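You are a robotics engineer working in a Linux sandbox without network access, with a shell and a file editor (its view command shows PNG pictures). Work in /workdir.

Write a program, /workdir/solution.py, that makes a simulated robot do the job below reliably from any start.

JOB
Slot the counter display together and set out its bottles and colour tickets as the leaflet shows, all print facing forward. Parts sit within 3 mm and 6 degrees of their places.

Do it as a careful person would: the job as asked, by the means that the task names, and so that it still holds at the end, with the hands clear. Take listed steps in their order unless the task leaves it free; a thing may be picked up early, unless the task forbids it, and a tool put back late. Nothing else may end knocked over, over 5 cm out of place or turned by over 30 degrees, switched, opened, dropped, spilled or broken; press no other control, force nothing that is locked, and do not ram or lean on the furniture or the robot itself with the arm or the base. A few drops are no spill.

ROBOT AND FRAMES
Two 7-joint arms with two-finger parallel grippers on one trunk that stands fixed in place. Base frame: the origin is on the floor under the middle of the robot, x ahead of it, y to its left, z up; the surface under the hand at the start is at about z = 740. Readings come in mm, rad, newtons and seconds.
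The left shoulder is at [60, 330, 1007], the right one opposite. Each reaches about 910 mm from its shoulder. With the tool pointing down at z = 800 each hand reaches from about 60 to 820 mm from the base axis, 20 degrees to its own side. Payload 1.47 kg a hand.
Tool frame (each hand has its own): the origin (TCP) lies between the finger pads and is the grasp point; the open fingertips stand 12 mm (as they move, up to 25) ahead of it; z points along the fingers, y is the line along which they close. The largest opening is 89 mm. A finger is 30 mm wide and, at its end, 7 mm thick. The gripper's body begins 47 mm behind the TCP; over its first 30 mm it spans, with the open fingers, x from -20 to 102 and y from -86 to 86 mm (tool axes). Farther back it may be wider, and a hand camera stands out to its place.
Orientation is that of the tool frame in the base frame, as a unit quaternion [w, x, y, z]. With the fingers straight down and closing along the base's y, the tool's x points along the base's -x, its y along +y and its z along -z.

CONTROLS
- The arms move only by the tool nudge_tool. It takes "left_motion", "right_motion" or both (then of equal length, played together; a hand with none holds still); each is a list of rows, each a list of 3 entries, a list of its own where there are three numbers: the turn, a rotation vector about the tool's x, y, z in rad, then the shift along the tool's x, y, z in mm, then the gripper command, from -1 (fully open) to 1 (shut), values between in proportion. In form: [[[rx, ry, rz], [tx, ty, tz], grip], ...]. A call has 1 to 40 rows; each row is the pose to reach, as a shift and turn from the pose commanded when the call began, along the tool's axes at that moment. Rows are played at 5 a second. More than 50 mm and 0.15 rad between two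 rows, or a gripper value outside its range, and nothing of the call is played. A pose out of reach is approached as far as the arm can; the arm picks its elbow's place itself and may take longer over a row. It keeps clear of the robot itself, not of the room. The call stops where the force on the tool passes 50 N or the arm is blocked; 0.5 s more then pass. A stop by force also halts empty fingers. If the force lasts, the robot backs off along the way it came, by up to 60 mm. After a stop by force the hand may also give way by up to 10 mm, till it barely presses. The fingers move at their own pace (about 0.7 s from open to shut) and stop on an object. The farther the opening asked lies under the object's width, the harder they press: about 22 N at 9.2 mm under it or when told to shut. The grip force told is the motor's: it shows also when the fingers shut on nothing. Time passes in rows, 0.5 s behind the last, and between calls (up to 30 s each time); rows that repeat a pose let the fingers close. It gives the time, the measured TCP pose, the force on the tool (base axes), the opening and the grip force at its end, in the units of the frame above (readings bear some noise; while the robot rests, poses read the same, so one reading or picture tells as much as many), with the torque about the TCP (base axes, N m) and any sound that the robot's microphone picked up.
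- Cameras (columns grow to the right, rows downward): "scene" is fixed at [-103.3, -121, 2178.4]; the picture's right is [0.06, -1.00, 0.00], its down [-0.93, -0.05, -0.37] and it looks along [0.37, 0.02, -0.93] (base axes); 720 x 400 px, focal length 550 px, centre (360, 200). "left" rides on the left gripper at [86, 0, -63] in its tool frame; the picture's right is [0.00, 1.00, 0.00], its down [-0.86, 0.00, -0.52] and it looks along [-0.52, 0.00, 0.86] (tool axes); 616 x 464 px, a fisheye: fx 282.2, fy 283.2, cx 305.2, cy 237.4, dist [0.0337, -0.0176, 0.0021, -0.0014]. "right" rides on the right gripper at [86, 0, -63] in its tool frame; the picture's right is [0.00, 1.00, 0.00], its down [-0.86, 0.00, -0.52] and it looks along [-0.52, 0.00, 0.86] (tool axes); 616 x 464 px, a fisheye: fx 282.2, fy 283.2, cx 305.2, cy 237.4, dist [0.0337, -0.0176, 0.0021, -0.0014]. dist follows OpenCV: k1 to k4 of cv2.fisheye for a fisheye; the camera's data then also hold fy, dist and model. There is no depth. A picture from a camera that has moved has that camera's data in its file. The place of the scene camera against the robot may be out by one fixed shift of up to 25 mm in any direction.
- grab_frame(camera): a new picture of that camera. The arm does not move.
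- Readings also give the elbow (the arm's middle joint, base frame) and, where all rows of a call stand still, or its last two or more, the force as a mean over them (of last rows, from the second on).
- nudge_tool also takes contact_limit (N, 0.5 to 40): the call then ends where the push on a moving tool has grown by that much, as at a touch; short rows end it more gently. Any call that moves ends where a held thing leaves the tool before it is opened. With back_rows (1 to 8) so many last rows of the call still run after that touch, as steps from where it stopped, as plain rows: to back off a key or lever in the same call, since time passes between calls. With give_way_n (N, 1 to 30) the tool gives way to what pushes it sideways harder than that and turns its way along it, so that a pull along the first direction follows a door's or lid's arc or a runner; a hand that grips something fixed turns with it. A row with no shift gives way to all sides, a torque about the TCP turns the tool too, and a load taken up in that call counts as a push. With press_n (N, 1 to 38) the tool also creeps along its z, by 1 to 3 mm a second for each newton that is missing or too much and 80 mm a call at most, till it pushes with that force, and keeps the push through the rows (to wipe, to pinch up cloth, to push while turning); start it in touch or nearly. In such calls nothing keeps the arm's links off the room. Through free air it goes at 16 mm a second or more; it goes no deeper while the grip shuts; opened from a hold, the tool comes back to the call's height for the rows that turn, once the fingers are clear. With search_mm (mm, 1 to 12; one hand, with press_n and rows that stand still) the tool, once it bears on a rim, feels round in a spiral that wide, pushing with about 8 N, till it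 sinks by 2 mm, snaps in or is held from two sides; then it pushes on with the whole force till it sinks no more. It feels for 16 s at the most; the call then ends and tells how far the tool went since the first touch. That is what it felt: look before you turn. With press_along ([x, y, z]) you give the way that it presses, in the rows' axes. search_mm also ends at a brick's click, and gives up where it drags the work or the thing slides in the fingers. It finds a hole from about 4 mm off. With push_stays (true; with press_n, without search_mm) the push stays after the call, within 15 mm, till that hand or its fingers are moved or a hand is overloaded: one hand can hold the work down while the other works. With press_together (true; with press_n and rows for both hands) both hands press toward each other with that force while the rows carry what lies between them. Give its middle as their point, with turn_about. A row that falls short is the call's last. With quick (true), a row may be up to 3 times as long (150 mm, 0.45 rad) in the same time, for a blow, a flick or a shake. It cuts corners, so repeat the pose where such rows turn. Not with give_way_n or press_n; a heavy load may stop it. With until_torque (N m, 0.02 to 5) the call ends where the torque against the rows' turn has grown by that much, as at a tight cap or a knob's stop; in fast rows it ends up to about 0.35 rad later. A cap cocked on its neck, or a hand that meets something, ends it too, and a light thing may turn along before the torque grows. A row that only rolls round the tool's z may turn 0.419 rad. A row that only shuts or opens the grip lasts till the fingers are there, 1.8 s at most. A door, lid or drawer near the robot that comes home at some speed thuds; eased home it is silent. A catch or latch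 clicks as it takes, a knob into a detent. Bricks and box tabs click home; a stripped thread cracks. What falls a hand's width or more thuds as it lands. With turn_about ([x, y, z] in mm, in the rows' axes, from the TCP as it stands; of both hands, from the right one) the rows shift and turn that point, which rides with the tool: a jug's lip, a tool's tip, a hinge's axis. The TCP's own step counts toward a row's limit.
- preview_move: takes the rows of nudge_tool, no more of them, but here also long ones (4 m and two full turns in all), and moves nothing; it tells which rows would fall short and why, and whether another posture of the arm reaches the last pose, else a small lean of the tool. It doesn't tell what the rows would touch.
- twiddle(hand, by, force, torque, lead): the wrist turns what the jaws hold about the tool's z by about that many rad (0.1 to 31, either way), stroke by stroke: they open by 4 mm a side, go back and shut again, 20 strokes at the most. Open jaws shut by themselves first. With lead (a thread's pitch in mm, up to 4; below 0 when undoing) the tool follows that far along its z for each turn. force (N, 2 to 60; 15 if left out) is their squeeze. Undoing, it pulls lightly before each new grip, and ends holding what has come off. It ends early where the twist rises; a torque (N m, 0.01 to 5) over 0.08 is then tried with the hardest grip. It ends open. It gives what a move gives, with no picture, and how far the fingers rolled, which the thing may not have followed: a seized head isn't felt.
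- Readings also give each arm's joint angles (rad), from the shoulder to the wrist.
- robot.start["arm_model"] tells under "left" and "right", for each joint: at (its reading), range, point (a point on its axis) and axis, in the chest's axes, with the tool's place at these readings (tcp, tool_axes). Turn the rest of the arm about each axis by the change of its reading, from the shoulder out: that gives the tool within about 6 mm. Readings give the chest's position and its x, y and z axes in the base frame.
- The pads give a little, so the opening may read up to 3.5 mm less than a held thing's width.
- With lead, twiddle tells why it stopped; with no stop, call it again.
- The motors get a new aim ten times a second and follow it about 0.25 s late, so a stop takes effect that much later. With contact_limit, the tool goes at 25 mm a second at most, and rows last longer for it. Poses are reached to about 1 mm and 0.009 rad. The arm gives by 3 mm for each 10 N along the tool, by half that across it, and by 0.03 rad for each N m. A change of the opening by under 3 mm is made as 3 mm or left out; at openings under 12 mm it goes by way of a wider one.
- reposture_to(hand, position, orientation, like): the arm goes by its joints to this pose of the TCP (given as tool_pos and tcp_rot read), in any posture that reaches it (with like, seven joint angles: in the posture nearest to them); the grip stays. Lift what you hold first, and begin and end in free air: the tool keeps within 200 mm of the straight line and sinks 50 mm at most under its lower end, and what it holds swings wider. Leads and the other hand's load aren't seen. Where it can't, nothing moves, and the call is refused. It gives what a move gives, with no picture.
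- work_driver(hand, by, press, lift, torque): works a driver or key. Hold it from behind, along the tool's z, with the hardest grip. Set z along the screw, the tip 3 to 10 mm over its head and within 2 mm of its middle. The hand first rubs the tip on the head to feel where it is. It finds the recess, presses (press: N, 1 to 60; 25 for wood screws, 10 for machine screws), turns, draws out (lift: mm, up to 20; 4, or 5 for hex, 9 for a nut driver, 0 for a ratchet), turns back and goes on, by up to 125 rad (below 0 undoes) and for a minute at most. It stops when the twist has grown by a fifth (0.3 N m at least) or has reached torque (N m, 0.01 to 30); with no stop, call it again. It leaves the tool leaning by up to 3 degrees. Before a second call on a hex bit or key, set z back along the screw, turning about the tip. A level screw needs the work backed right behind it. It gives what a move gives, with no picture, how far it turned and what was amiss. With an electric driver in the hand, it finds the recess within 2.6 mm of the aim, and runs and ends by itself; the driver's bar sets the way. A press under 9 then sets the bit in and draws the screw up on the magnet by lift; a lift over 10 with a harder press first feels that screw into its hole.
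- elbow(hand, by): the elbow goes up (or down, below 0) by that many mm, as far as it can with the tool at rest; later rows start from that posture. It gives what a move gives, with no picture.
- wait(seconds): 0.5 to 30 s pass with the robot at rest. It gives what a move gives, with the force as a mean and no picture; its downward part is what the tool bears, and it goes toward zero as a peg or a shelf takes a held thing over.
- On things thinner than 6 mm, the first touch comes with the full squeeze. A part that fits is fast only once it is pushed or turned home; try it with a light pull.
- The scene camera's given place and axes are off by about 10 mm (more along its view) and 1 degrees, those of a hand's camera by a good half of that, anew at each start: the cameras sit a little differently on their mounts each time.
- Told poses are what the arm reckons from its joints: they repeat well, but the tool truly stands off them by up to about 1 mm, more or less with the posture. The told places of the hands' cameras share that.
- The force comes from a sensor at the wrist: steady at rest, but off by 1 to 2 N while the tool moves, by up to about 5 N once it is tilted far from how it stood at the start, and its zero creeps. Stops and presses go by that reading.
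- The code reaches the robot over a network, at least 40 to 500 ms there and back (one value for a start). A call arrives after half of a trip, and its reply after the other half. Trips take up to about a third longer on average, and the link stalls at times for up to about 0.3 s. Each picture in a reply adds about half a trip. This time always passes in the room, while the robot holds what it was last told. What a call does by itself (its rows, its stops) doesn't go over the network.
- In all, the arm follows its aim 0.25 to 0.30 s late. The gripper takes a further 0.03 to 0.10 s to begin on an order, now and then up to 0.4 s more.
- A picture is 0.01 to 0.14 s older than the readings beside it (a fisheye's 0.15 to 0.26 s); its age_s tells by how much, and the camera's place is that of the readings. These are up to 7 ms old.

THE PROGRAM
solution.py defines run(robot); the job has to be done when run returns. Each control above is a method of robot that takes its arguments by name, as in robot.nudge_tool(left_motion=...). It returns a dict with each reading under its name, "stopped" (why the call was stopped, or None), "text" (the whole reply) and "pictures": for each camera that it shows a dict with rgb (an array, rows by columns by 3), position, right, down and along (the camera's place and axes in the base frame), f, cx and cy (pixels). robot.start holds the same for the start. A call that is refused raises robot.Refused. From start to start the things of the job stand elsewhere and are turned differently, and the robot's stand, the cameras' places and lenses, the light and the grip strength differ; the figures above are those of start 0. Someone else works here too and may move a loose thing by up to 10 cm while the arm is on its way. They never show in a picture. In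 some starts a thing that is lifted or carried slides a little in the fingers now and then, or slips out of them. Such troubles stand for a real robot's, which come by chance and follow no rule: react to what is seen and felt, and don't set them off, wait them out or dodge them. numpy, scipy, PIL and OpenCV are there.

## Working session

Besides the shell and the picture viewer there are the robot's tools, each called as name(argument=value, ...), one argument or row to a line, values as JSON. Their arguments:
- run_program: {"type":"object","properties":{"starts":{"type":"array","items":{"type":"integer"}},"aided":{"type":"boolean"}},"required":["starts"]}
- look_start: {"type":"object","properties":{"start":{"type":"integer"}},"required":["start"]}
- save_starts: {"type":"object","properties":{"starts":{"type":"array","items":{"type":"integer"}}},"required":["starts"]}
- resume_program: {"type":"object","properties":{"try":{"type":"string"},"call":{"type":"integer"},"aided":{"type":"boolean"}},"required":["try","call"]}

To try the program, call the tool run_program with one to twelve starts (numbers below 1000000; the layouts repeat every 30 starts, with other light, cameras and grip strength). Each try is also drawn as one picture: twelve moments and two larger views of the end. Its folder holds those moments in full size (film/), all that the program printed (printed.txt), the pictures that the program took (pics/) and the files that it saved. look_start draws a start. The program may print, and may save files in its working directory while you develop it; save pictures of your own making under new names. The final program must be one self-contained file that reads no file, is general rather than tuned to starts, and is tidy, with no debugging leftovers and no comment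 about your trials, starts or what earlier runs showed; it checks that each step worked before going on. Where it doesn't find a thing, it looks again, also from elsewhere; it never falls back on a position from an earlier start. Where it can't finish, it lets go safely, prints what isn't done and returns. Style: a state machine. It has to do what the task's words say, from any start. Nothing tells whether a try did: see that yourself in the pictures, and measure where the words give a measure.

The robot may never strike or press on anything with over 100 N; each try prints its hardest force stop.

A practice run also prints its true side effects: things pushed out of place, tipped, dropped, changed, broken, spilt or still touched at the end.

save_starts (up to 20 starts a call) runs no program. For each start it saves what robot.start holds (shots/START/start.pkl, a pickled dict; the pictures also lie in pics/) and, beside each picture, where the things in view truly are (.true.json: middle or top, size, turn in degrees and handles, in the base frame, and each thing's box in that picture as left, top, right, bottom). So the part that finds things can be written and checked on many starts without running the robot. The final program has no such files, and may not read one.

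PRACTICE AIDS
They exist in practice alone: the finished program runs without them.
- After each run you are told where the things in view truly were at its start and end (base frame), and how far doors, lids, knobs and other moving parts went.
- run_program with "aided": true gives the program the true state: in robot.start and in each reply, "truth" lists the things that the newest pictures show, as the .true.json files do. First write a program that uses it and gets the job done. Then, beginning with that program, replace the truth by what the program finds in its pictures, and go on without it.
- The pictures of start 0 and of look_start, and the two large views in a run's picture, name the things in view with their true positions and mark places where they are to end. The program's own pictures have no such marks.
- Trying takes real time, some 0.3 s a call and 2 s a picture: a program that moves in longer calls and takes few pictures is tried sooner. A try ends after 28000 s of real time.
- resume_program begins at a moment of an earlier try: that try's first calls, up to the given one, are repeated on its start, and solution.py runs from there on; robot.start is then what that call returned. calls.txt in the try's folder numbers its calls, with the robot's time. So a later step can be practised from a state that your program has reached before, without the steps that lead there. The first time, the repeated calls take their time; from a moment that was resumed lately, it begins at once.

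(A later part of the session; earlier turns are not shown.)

```bash
cd /workdir; ls runs | tail -20; wc -l src/*.py
```

```text
005_start0
006_start0
007_start0
008_start0
009_start1
009_start2
009_start3
010_start0
011_start0
011_start2
012_start0
013_start0
014_start0
015_start0
016_start0
016_start1
016_start3
016_start6
016_start7
016_start8
  295 src/a_geometry.py
  243 src/b_vision.py
    8 src/build.py
  295 src/c_arm.py
  169 src/d_plan.py
   81 src/dev.py
  538 src/e_job.py
   18 src/resume.py
 1647 total
```

```bash
cd /workdir; cat src/a_geometry.py src/b_vision.py
```

```text
"""Builds the counter display and sets out its bottles and tickets, in the leaflet's order.

The hand cameras are calibrated on the display's base. Every part is found by fitting its outline
to pictures, carried by one hand while the other watches, felt into its place and checked again.
Lengths are in mm, poses are 4 x 4 matrices, and a part's origin is the middle of its foot.
"""
import itertools

import cv2
import numpy as np
from scipy.spatial.transform import Rotation


# ---------------------------------------------------------------- poses and boxes

def frame(place=(0, 0, 0), axes=np.eye(3)):
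    pose = np.eye(4)
    pose[:3, :3], pose[:3, 3] = axes, place
    return pose


def shift(x, y, z):
    return frame((x, y, z))


def turn(axis, degrees):
    a, b = {'x': (1, 2), 'y': (2, 0), 'z': (0, 1)}[axis]
    pose = np.eye(4)
    pose[a, a] = pose[b, b] = np.cos(np.radians(degrees))
    pose[b, a] = np.sin(np.radians(degrees))
    pose[a, b] = -pose[b, a]
    return pose


def inverse(pose):
    return np.linalg.inv(pose)


def carried(pose, points):
    return np.asarray(points, float) @ pose[:3, :3].T + pose[:3, 3]


def screw(step):
    """The pose for a shift and a rotation vector."""
    return frame(step[:3], Rotation.from_rotvec(step[3:]).as_matrix())


def unscrew(pose):
    return np.r_[pose[:3, 3], Rotation.from_matrix(pose[:3, :3]).as_rotvec()]


def apart(a, b):
    """Distance and angle (degrees) between two poses."""
    cosine = ((a[:3, :3] * b[:3, :3]).sum() - 1) / 2
    return np.linalg.norm(a[:3, 3] - b[:3, 3]), np.degrees(np.arccos(np.clip(cosine, -1, 1)))


def raised(pose, height):
    return shift(0, 0, height) @ pose


def heading(pose):
    """Turn about the vertical in degrees, told by the pose's y axis."""
    return np.degrees(np.arctan2(-pose[0, 1], pose[1, 1]))


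def wrapped(degrees):
    return (degrees + 180) % 360 - 180


def unit(vectors):
    return vectors / (np.linalg.norm(vectors, axis=-1, keepdims=True) + 1e-9)


def dot(a, b):
    return (a * b).sum(-1, keepdims=True)


def square_to(axis, vectors):
    """The direction of what is left of the vectors without their part along the axis."""
    return unit(vectors - axis * dot(vectors, axis))


def ramp(value, zero, one):
    return np.clip((value - zero) / (one - zero), 0, 1)


def blocks(*spans):
    """Boxes from (x0, x1, y0, y1, z0, z1); each is five rows: middle, three axes, half sizes."""
    spans = np.array(spans, float).reshape(-1, 3, 2)
    boxes = np.zeros((len(spans), 5, 3))
    boxes[:, 0], boxes[:, 1:4], boxes[:, 4] = spans.mean(2), np.eye(3), abs(spans[..., 1] - spans[..., 0]) / 2
    return boxes


def bar(start, end, side, width, depth):
    """A box round a line, with its width toward side; it overhangs both ends by half its depth."""
    along = unit(end - start)
    side = square_to(along, side)
    half = np.linalg.norm(end - start) / 2 + depth / 2, width / 2, depth / 2
    return np.array([[(start + end) / 2, along, side, np.cross(along, side), half]])


def placed(pose, boxes):
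    moved = boxes.copy()
    moved[:, :4] = boxes[:, :4] @ pose[:3, :3].T
    moved[:, 0] += pose[:3, 3]
    return moved


def grown(boxes, by):
    larger = boxes.copy()
    larger[:, 4] = np.maximum(boxes[:, 4] + by, .1)
    return larger


def joined(*groups):
    return np.concatenate([np.zeros((0, 5, 3)), *groups])


def extents(boxes):
    return (abs(boxes[:, 1:4]) * boxes[:, 4, :, None]).sum(1)


def inside(points, boxes):
    local = np.einsum('pbk,bik->pbi', points[:, None] - boxes[:, 0], boxes[:, 1:4])
    return (abs(local) <= boxes[:, 4]).all(2).any(1)


def clearance(these, those, enough=30.):
    """A lower bound of the gap between two sets of boxes, by separating axes."""
    rough = abs(these[:, None, 0] - those[:, 0]) - extents(these)[:, None] - extents(those)
    i, j = np.nonzero(rough.max(2) < enough)
    if not len(i):
        return enough
    a, b = these[i], those[j]
    axes = np.concatenate([a[:, 1:4], b[:, 1:4], unit(np.cross(a[:, 1:4, None], b[:, None, 1:4])).reshape(-1, 9, 3)], 1)
    gap = abs(axes @ (a[:, 0] - b[:, 0])[..., None])
    for box in (a, b):
        gap -= abs(axes @ box[:, 1:4].transpose(0, 2, 1)) @ box[:, 4, :, None]
    return min(enough, float(gap.max(1).min()))


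def hidden(eye, points, boxes):
    """Which of the points have a box between them and the eye."""
    covered = np.zeros(len(points), bool)
    offset, rays = boxes[:, 0] - eye, points - eye
    distance, radius = np.linalg.norm(offset, axis=1), np.linalg.norm(boxes[:, 4], axis=1)
    cone = np.where(distance > radius, np.sqrt(np.maximum(distance ** 2 - radius ** 2, 0)), -np.inf)
    i, j = np.nonzero(unit(rays) @ offset.T >= cone)
    origin = np.einsum('bik,bk->bi', boxes[:, 1:4], -offset)[j]
    ray = np.einsum('nik,nk->ni', boxes[j, 1:4], rays[i]) + 1e-9
    near, far = (-np.sign(ray) * boxes[j, 4] - origin) / ray, (np.sign(ray) * boxes[j, 4] - origin) / ray
    covered[i[np.maximum(near.max(1), 0) < np.minimum(far.min(1), 1)]] = True
    return covered


# ---------------------------------------------------------------- the kit

class Shape:
    """Boxes that stand for a part's body, and wires that give its outline from any side.

    A wire is a point of an edge, its direction, the normals of the faces beside it, the radius it
    is rounded with, and the part's colour there.
    """

    def __init__(self, boxes, wires, slack=.3):
        self.boxes, self.core = boxes, grown(boxes, -slack)
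        self.points, self.along, self.one, self.other, self.radius, self.colours = map(np.array, zip(*wires))
        self.height = (boxes[:, 0, 2] + extents(boxes)[:, 2]).max()
        self.middle = np.average(boxes[:, 0], axis=0, weights=boxes[:, 4].prod(1))

    def outline(self, eye, some=slice(None)):
        """Outline points, outward normals, and which of them count for an eye in the part's frame."""
        one, other = self.one[some], self.other[some]
        normal = unit(np.cross(self.along[some], self.points[some] - eye[..., None, :]))
        normal *= np.where((normal * (one + other)).sum(-1) < 0, -1, 1)[..., None]
        counts = ((normal * one).sum(-1) >= -.01) & ((normal * other).sum(-1) >= -.01)
        return self.points[some] + normal * self.radius[some, None], normal, counts


def spread(half, pitch):
    count = max(1, round(2 * half / pitch))
    return (np.arange(count) + .5) / count * 2 * half - half


def box_wires(boxes, colour, pitch, margin=0.):
    wires, axes = [], np.eye(3)
    for box, k, s, t in itertools.product(boxes, range(3), (-1, 1), (-1, 1)):
        one, other = s * axes[k - 1], t * axes[k - 2]
        if box[4, k] > margin + 1:
            points = box[0] + (one + other) * box[4] + spread(box[4, k] - margin, pitch)[:, None] * axes[k]
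            buried = inside(points + .2 * (one - other), boxes) | inside(points + .2 * (other - one), boxes)
            wires += [(point, axes[k], one, other, 0, colour) for point in points[~buried]]
    return wires


def slot_wires(middle, half, colour):
    wires, axes = [], np.eye(3)
    for k, s in itertools.product(range(2), (-1, 1)):
        out = s * axes[k]
        wires += [(middle - out * half[k] + t * axes[1 - k], axes[1 - k], out, out, 0, colour)
                  for t in spread(half[1 - k] - .5, 6)]
    return wires


def ring_wires(radius, height, rounding, up, colour):
    wires = []
    for angle in np.arange(28) * 2 * np.pi / 28:
        out = np.array([np.cos(angle), np.sin(angle), 0])
        wires.append((out * (radius - rounding) + [0, 0, height - up * rounding], np.cross([0, 0, 1], out),
                      out, (0, 0, up), rounding, colour))
    return wires


SIDE, COLUMNS = 112., (78., 26., -26., -78.)
PANEL_X, TICKET_X, TICKET_DEPTH = 9., -84., 10.
MAT_Z, TABLE_Z = -18., -26.
CAP_RADIUS, CAP_HEIGHT, POCKET_DEPTH = 13.2, 18.5, 8.
ORDER = ('amber', 'blue', 'white', 'black')


def base_shape():
    boxes = blocks((-95, 95, -132, 132, MAT_Z, 0))
    wires = [w for w in box_wires(boxes, 'white', 8) if w[0][2] == 0]
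    for y in (SIDE, -SIDE):
        wires += slot_wires(np.array([PANEL_X, y, 0]), (45.4, 3.4), 'white')
    for y in COLUMNS:
        wires += slot_wires(np.array([TICKET_X, y, 0]), (2, 17.5), 'white')
    return Shape(boxes, wires)


def panel_shape():
    steps = [(-80, 46), (-72.4, 30), (-67.6, 46), (-44.5, 64), (-30.5, 46), (-22.9, 30), (-18.1, 46), (-8, 82),
             (15.5, 100), (29.5, 82), (37.1, 66), (41.9, 82), (53, 142), (64.1, 113), (68.9, 142), (80, 0)]
    boxes = blocks((-45, 45, -3, 3, 0, 12), *[(a, b, -3, 3, 12, top) for (a, top), (b, _) in zip(steps, steps[1:])])
    return Shape(boxes, box_wires(boxes, 'teal', 6))


def strip_shape(height, colour):
    ends = [(-2, 2, s * a, s * b, foot, height) for s in (-1, 1) for a, b, foot in ((108.5, 115.5, 16), (115.5, 124, 0))]
    boxes = blocks((-2, 2, -108.5, 108.5, 0, height), *ends)
    return Shape(boxes, box_wires(boxes, colour, 6))


def tier_shape(colour):
    boxes = blocks((-25, 25, -124, 124, 0, 12))
    slots = [w for y in (SIDE, -SIDE) for w in slot_wires(np.array([0, y, 12]), (7.4, 3.4), colour)]
    return Shape(boxes, box_wires(boxes, colour, 6) + slots)


def bottle_shape(radius, height, colour):
    cap, neck, none = 'black' if colour == 'black' else 'white', height - CAP_HEIGHT, np.zeros(3)
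    wires = (ring_wires(radius, 0, 4, -1, colour) + ring_wires(radius, neck - 2, 7, 1, colour)
             + ring_wires(CAP_RADIUS, neck, .5, -1, cap) + ring_wires(CAP_RADIUS, height, 1, 1, cap))
    for s in (-1, 1):
        wires += [((0, 0, z), (0, 0, s), none, none, radius, colour) for z in np.arange(6, neck - 9, 5)]
        wires += [((0, 0, z), (0, 0, s), none, none, CAP_RADIUS, cap) for z in np.arange(neck + 2, height - 1, 3)]
    slabs = blocks(*[(-.92 * r, .92 * r, -.53 * r, .53 * r, foot, top)
                     for r, foot, top in ((radius, 0, neck - 4), (CAP_RADIUS, neck - 4, height))])
    return Shape(joined(*[placed(turn('z', angle), slabs) for angle in (0, 60, 120)]), wires, slack=2.5)


def ticket_shape(colour):
    boxes = blocks((-1.5, 1.5, -17, 17, 0, 32))
    return Shape(boxes, box_wires(boxes, colour, 2.5, margin=2.5))


# The work place in the frame of the base's top: where the holders are, and what must not be touched.
PANEL_HOLDERS = [shift(20, y, MAT_Z) for y in (-170, -216)]
STRIP_HOLDERS = [shift(x, 290, MAT_Z) for x in (-18, 20, 58, 96)]
TICKET_HOLDERS = [shift(-160, y, MAT_Z) for y in (96, 33.5, -29, -91.5)]
MAT = blocks((-224, 123, -440, 432, TABLE_Z, MAT_Z))
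TABLE = blocks((-247, 450, -678, 680, TABLE_Z - 30, TABLE_Z))
WALL = blocks((-1200, 700, -900, -692, -700, 900))
LEAFLET = placed(shift(178, -405, TABLE_Z) @ turn('z', 7) @ turn('y', 30), blocks((-5, 60, -220, 220, 0, 310)))
CLOTH = blocks((110, 400, 380, 680, TABLE_Z, 60))
HOLDERS = joined(
    *[placed(at, blocks((x - 8, x + 8, s * 3.5, s * 9.5, 0, 10))) for at in PANEL_HOLDERS for x in (-32, 32) for s in (-1, 1)],
    *[placed(at, blocks((s * 2.5, s * 8.5, y - 8, y + 8, 0, 10))) for at in STRIP_HOLDERS for y in (-80, 80) for s in (-1, 1)],
    *[placed(at, blocks((s * 2, s * 8, -13, 13, 0, 10))) for at in TICKET_HOLDERS for s in (-1, 1)])


class Thing:
    """A part: its pose (None while it is not found), and where it stands in the job."""

    def __init__(self, name, kind, shape, colour, diameter=0.):
        self.name, self.kind, self.shape, self.colour, self.diameter = name, kind, shape, colour, diameter
        self.pose, self.done, self.given_up = None, False, False

    def boxes(self):
        return placed(self.pose, self.shape.boxes)

    def middle(self):
        return carried(self.pose, self.shape.middle)


# ---------------------------------------------------------------- pictures

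# Hue, its spread (degrees), and the least saturation of each colour.
HUES = {'teal': (177, 22, .25), 'green': (135, 30, .13), 'pink': (350, 20, .14), 'gold': (40, 13, .4),
        'cream': (45, 20, .1), 'amber': (15, 14, .4), 'blue': (230, 16, .38)}
VIEW_DOUBT = np.array([.45, .45, .45, .0013, .0013, .0013])
MOUNT_DOUBT = np.array([6, 6, 6, .012, .012, .012])


class Camera:
    """What is learnt about a hand camera: how it sits on its mount, and its colour cast."""

    def __init__(self, picture):
        self.mount = np.eye(4)
        self.balance_on(picture)

    def balance_on(self, picture):
        pixels = picture['rgb'].reshape(-1, 3)[::7].astype(float)
        pixels = pixels[(pixels.max(1) < 250) & (pixels.min(1) > .6 * pixels.max(1))]
        light = pixels[pixels.sum(1) > np.percentile(pixels.sum(1), 80)]
        cast = np.median(light / light.mean(1, keepdims=True), axis=0)
        self.balance = (np.array([1.02, 1.005, .975]) / cast).astype(np.float32)


class View:
    """A fisheye picture, with the robot's parts that stood in the way when it was taken."""

    def __init__(self, picture, camera, robot_boxes):
        u, _, v = np.linalg.svd(np.array([picture['right'], picture['down'], picture['along']], float).T)
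        self.told, self.camera = frame(picture['position'], u @ v), camera
        self.robot_boxes = np.array([box for box in robot_boxes if not inside(self.told[None, :3, 3], grown(box[None], 10))[0]])
        self.focal, self.centre = np.array([picture['f'], picture['fy']]), np.array([picture['cx'], picture['cy']])
        self.lens, self.error = picture['dist'], np.eye(4)
        rgb = cv2.GaussianBlur(picture['rgb'].astype(np.float32), (0, 0), .7)
        rgb *= camera.balance + (1 - camera.balance) * ramp(rgb.min(2, keepdims=True), 225, 250)
        self.rgb, self.matches = rgb / np.float32(np.percentile(rgb[::4, ::4].mean(2), 92)), {}

    @property
    def pose(self):
        return self.told @ self.camera.mount @ self.error

    def project(self, points):
        local = carried(inverse(self.pose), points)
        radius = np.hypot(local[..., 0], local[..., 1]) + 1e-9
        angle = np.arctan2(radius, local[..., 2])
        square, k = np.minimum(angle, 1.4) ** 2, self.lens
        bent = angle * (1 + square * (k[0] + square * (k[1] + square * (k[2] + square * k[3]))))
        return local[..., :2] * (bent / radius)[..., None] * self.focal + self.centre

    def shows(self, pixels):
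        size = np.array(self.rgb.shape[1::-1])
        return ((pixels > 5) & (pixels < size - 6)).all(-1) & (np.linalg.norm(pixels - self.centre, axis=-1) < 300)

    def match(self, colour):
        """How well each pixel agrees with a colour, from 0 to 1."""
        if colour not in self.matches:
            hue, saturation, value = cv2.split(cv2.cvtColor(self.rgb, cv2.COLOR_RGB2HSV))
            if colour == 'white':
                match = ramp(saturation, .32, .2) * ramp(value, .15, .3)
                match *= ramp((self.rgb[..., 2] - self.rgb[..., 0]) / (value + .01), .13, .06)
            elif colour == 'black':
                match = ramp(value, .42, .22) * ramp(saturation * value, .09, .05)
            else:
                middle, width, least = HUES[colour]
                match = ramp(abs(wrapped(hue - middle)), 1.4 * width, .8 * width) * ramp(saturation, .7 * least, 1.2 * least)
                match *= ramp(saturation * value, .015, .035)
                if colour == 'cream':
                    match *= ramp(saturation, .55, .42) * ramp(value, .25, .4)
            self.matches[colour] = match.astype(np.float32)
        return self.matches[colour]

    def matching(self, colours, pixels):
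        """Agreement at pixels whose first index runs along colours."""
        result = np.zeros(pixels.shape[:-1], np.float32)
        for colour in set(colours):
            result[colours == colour] = sample(self.match(colour), pixels[colours == colour])
        return result


def sample(image, pixels):
    flat = pixels.reshape(-1, 2).astype(np.float32)
    padded = np.zeros((len(flat) // 1024 + 1, 1024, 2), np.float32)
    padded.reshape(-1, 2)[:len(flat)] = flat
    values = cv2.remap(image, padded, None, cv2.INTER_LINEAR)
    return values.reshape(-1, *image.shape[2:])[:len(flat)].reshape(pixels.shape[:-1] + image.shape[2:])


def contrast(one, other):
    return np.linalg.norm(one - other, axis=-1) / (.35 + (one + other).mean(-1) / 2)


def visible(view, thing, others):
    """The outline of a thing as far as a view can show it: wires, points, normals."""
    eye = view.pose[:3, 3]
    points, normals, counts = thing.shape.outline(carried(inverse(thing.pose), eye))
    points, normals = carried(thing.pose, points), normals @ thing.pose[:3, :3].T
    wires = np.nonzero(counts & view.shows(view.project(points)))[0]
    points, normals = points[wires], normals[wires]
    free = ~hidden(eye, points, joined(placed(thing.pose, thing.shape.core), grown(view.robot_boxes, 1.5)))
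    forward = points + 2 * unit(eye - points)
    free &= ~hidden(eye, forward, others) & ~hidden(eye, forward - 1.5 * normals, others)
    return wires[free], points[free], normals[free]


def trace(view, thing, others, reach):
    """Looks for the thing's edge across its expected outline, up to reach pixels either way."""
    wires, points, normals = visible(view, thing, others)
    pixels = view.project(points)
    across = unit(view.project(points + .1 * normals) - pixels)
    steps = np.arange(-reach - 3, reach + 3.1, .5)
    line = pixels[:, None] + steps[:, None] * across[:, None]
    rgb, match = sample(view.rgb, line), view.matching(thing.shape.colours[wires], line)
    count = len(steps) - 12

    def part(values, offset):
        return values[:, 6 + offset:6 + offset + count]

    below, here, above = (np.linalg.norm(part(rgb, k + 1) - part(rgb, k - 1), axis=-1) for k in (-1, 0, 1))
    within, without = (part(match, -3) + part(match, -5)) / 2, (part(match, 3) + part(match, 5)) / 2
    strength = contrast(part(rgb, -3), part(rgb, 3))
    worth = (here >= below) & (here > above) & (within > .35) & (strength > .06)
    merit = worth * within * (1 - .75 * without) * strength / (strength + .25) * np.exp(-.5 * (steps[6:-6] / reach) ** 2)
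    rows, best = np.arange(len(wires)), merit.argmax(1)
    a, b, c = below[rows, best], here[rows, best], above[rows, best]
    offset = steps[6 + best] + .25 * np.clip((c - a) / (2 * b - a - c + 1e-9), -1, 1)
    found = merit[rows, best] > 0
    local = carried(inverse(thing.pose), points[found])
    return len(wires), local, normals[found], (pixels + offset[:, None] * across)[found], across[found]


def fit(views, doubts, surroundings, reaches=(6, 4, 2.5, 2), pivots=None, mounts=False):
    """Moves things so that their outlines agree with the views.

    doubts gives for each thing how far it may be off (three shifts, three turns) about its pivot,
    which is its own pose unless pivots names another. surroundings(thing) gives what may hide it.
    With mounts the cameras' seats are fitted too. Returns, for each thing, the share of its visible
    outline that was found, and the number of points in that outline.
    """
    things, cameras = list(doubts), list(dict.fromkeys(view.camera for view in views)) if mounts else []
    slot = {item: slice(6 * k, 6 * k + 6) for k, item in enumerate([*things, *views, *cameras])}
    doubt = np.concatenate([*[doubts[thing] for thing in things], *[VIEW_DOUBT] * len(views), *[MOUNT_DOUBT] * len(cameras)])
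    pivot = {thing: screw(unscrew((pivots or {}).get(thing, thing.pose))) for thing in things}
    rest = {thing: screw(unscrew(inverse(pivot[thing]) @ thing.pose)) for thing in things}
    seats, state = {camera: camera.mount for camera in cameras}, np.zeros(len(doubt))
    for view in views:
        view.error = np.eye(4)

    def leverage(pose, points, slopes):
        return np.hstack([slopes @ pose[:3, :3], np.cross(points - pose[:3, 3], slopes) @ pose[:3, :3]])

    for reach in reaches:
        traces = {}
        for thing in things:
            others = surroundings(thing)
            traces.update({(thing, view): trace(view, thing, others, reach) for view in views})
        for width in (.6 * reach, .35 * reach, .2 * reach, .2 * reach):
            matrix, pull, hits = np.diag(doubt ** -2.), -state / doubt ** 2, dict.fromkeys(things, 0)
            for (thing, view), (_, local, normals, seen, across) in traces.items():
                points = carried(thing.pose, local)
                pixels = view.project(points)
                miss = ((seen - pixels) * across).sum(1)
                slopes = normals * ((view.project(points + .1 * normals) - pixels) * across).sum(1, keepdims=True) / .1
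                rows = np.zeros((len(points), len(doubt)))
                rows[:, slot[thing]] = leverage(pivot[thing] @ screw(state[slot[thing]]), points, slopes)
                rows[:, slot[view]] = -leverage(view.pose, points, slopes)
                if mounts:
                    rows[:, slot[view.camera]] = rows[:, slot[view]]
                weights = 1 / (1 + (miss / width) ** 2) / max(1, reach / 2.5) ** 2
                matrix += rows.T @ (rows * weights[:, None])
                pull += rows.T @ (miss * weights)
                hits[thing] += int((abs(miss) < 1.1).sum())
            state += np.linalg.solve(matrix, pull)
            for thing in things:
                thing.pose = pivot[thing] @ screw(state[slot[thing]]) @ rest[thing]
            for view in views:
                view.error = screw(state[slot[view]])
            for camera in cameras:
                camera.mount = seats[camera] @ screw(state[slot[camera]])
    totals = {thing: sum(traces[thing, view][0] for view in views) for thing in things}
    return {thing: (hits[thing] / max(totals[thing], 1), totals[thing]) for thing in things}


def sweep(views, thing, poses, depth, others):
    """Scores many poses of a thing: its colour depth mm inside the outline, and a change across it."""
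    shape, axes, places = thing.shape, poses[:, :3, :3], poses[:, None, :3, 3]
    some = np.random.default_rng(0).permutation(len(shape.points))[:150]
    gained, asked = np.zeros(len(poses)), np.zeros(len(poses))
    for view in views:
        eye = view.pose[:3, 3]
        points, normals, counts = shape.outline(((eye - places) @ axes)[:, 0], some)
        points, normals = points @ axes.transpose(0, 2, 1) + places, normals @ axes.transpose(0, 2, 1)
        which, wires = np.nonzero(counts)
        points, normals = points[which, wires], normals[which, wires]
        inner, outer = view.project(points - depth * normals), view.project(points + depth * normals)
        free = view.shows(inner) & view.shows(outer)
        cells, back = np.unique(np.round(points[free] / 8).astype(np.int64) @ [1, 1 << 12, 1 << 24], True, True)[1:]
        probes = points[free][cells]
        free[free] = ~hidden(eye, probes + 12 * unit(eye - probes), joined(others, view.robot_boxes))[back]
        which, colours, inner, outer = which[free], shape.colours[some][wires[free]], inner[free], outer[free]
        change = contrast(sample(view.rgb, inner), sample(view.rgb, outer))
        score = view.matching(colours, inner) * (1 - .3 * view.matching(colours, outer)) * change / (change + .1)
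        gained += np.bincount(which, score, len(poses))
        asked += np.bincount(which, minlength=len(poses))
    return gained / (asked + .15 * asked.max() + 1)


def tinted(views, colour, points):
    """Which points show the colour, with some edge near by, in most of the views that reach them."""
    agree, shown = np.zeros(len(points)), np.zeros(len(points))
    for view in views:
        pixels = view.project(points)
        free = view.shows(pixels) & ~hidden(view.pose[:3, 3], points, view.robot_boxes)
        edges = cv2.morphologyEx(view.rgb.mean(2), cv2.MORPH_GRADIENT, np.ones((3, 3))) > .06
        likely = cv2.dilate(view.match(colour), np.ones((5, 5))) * cv2.dilate(edges.astype(np.uint8), np.ones((61, 61)))
        agree += free * sample(likely, pixels)
        shown += free
    return agree > .55 * np.maximum(shown, 1)


def likeliest(views, thing, poses, depth, others, count):
    """The best few of the poses, no two alike."""
    scores = np.concatenate([np.zeros(0)] + [sweep(views, thing, poses[k:k + 3000], depth, others)
                                             for k in range(0, len(poses), 3000)])
    middles, best = poses[:, :3, :3] @ thing.shape.middle + poses[:, :3, 3], []
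    while len(best) < count and len(scores) and scores.max() > .12:
        k = scores.argmax()
        best.append(poses[k])
        alike = (np.linalg.norm(middles - middles[k], axis=1) < 4 * depth) & ((poses * poses[k])[:, :3, :3].sum((1, 2)) > 2.5)
        scores[alike] = 0
    return best


def lattice(origin, xs, ys, attitudes=(np.eye(4),)):
    """Every attitude at every point of a grid in the x-y plane of origin."""
    poses = np.tile(np.array(attitudes)[:, None], (1, len(xs) * len(ys), 1, 1))
    poses[..., :2, 3] += np.array(np.meshgrid(xs, ys)).reshape(2, -1).T
    return origin @ poses.reshape(-1, 4, 4)


def around(half, step):
    return np.arange(-half, half + step / 2, step)
```

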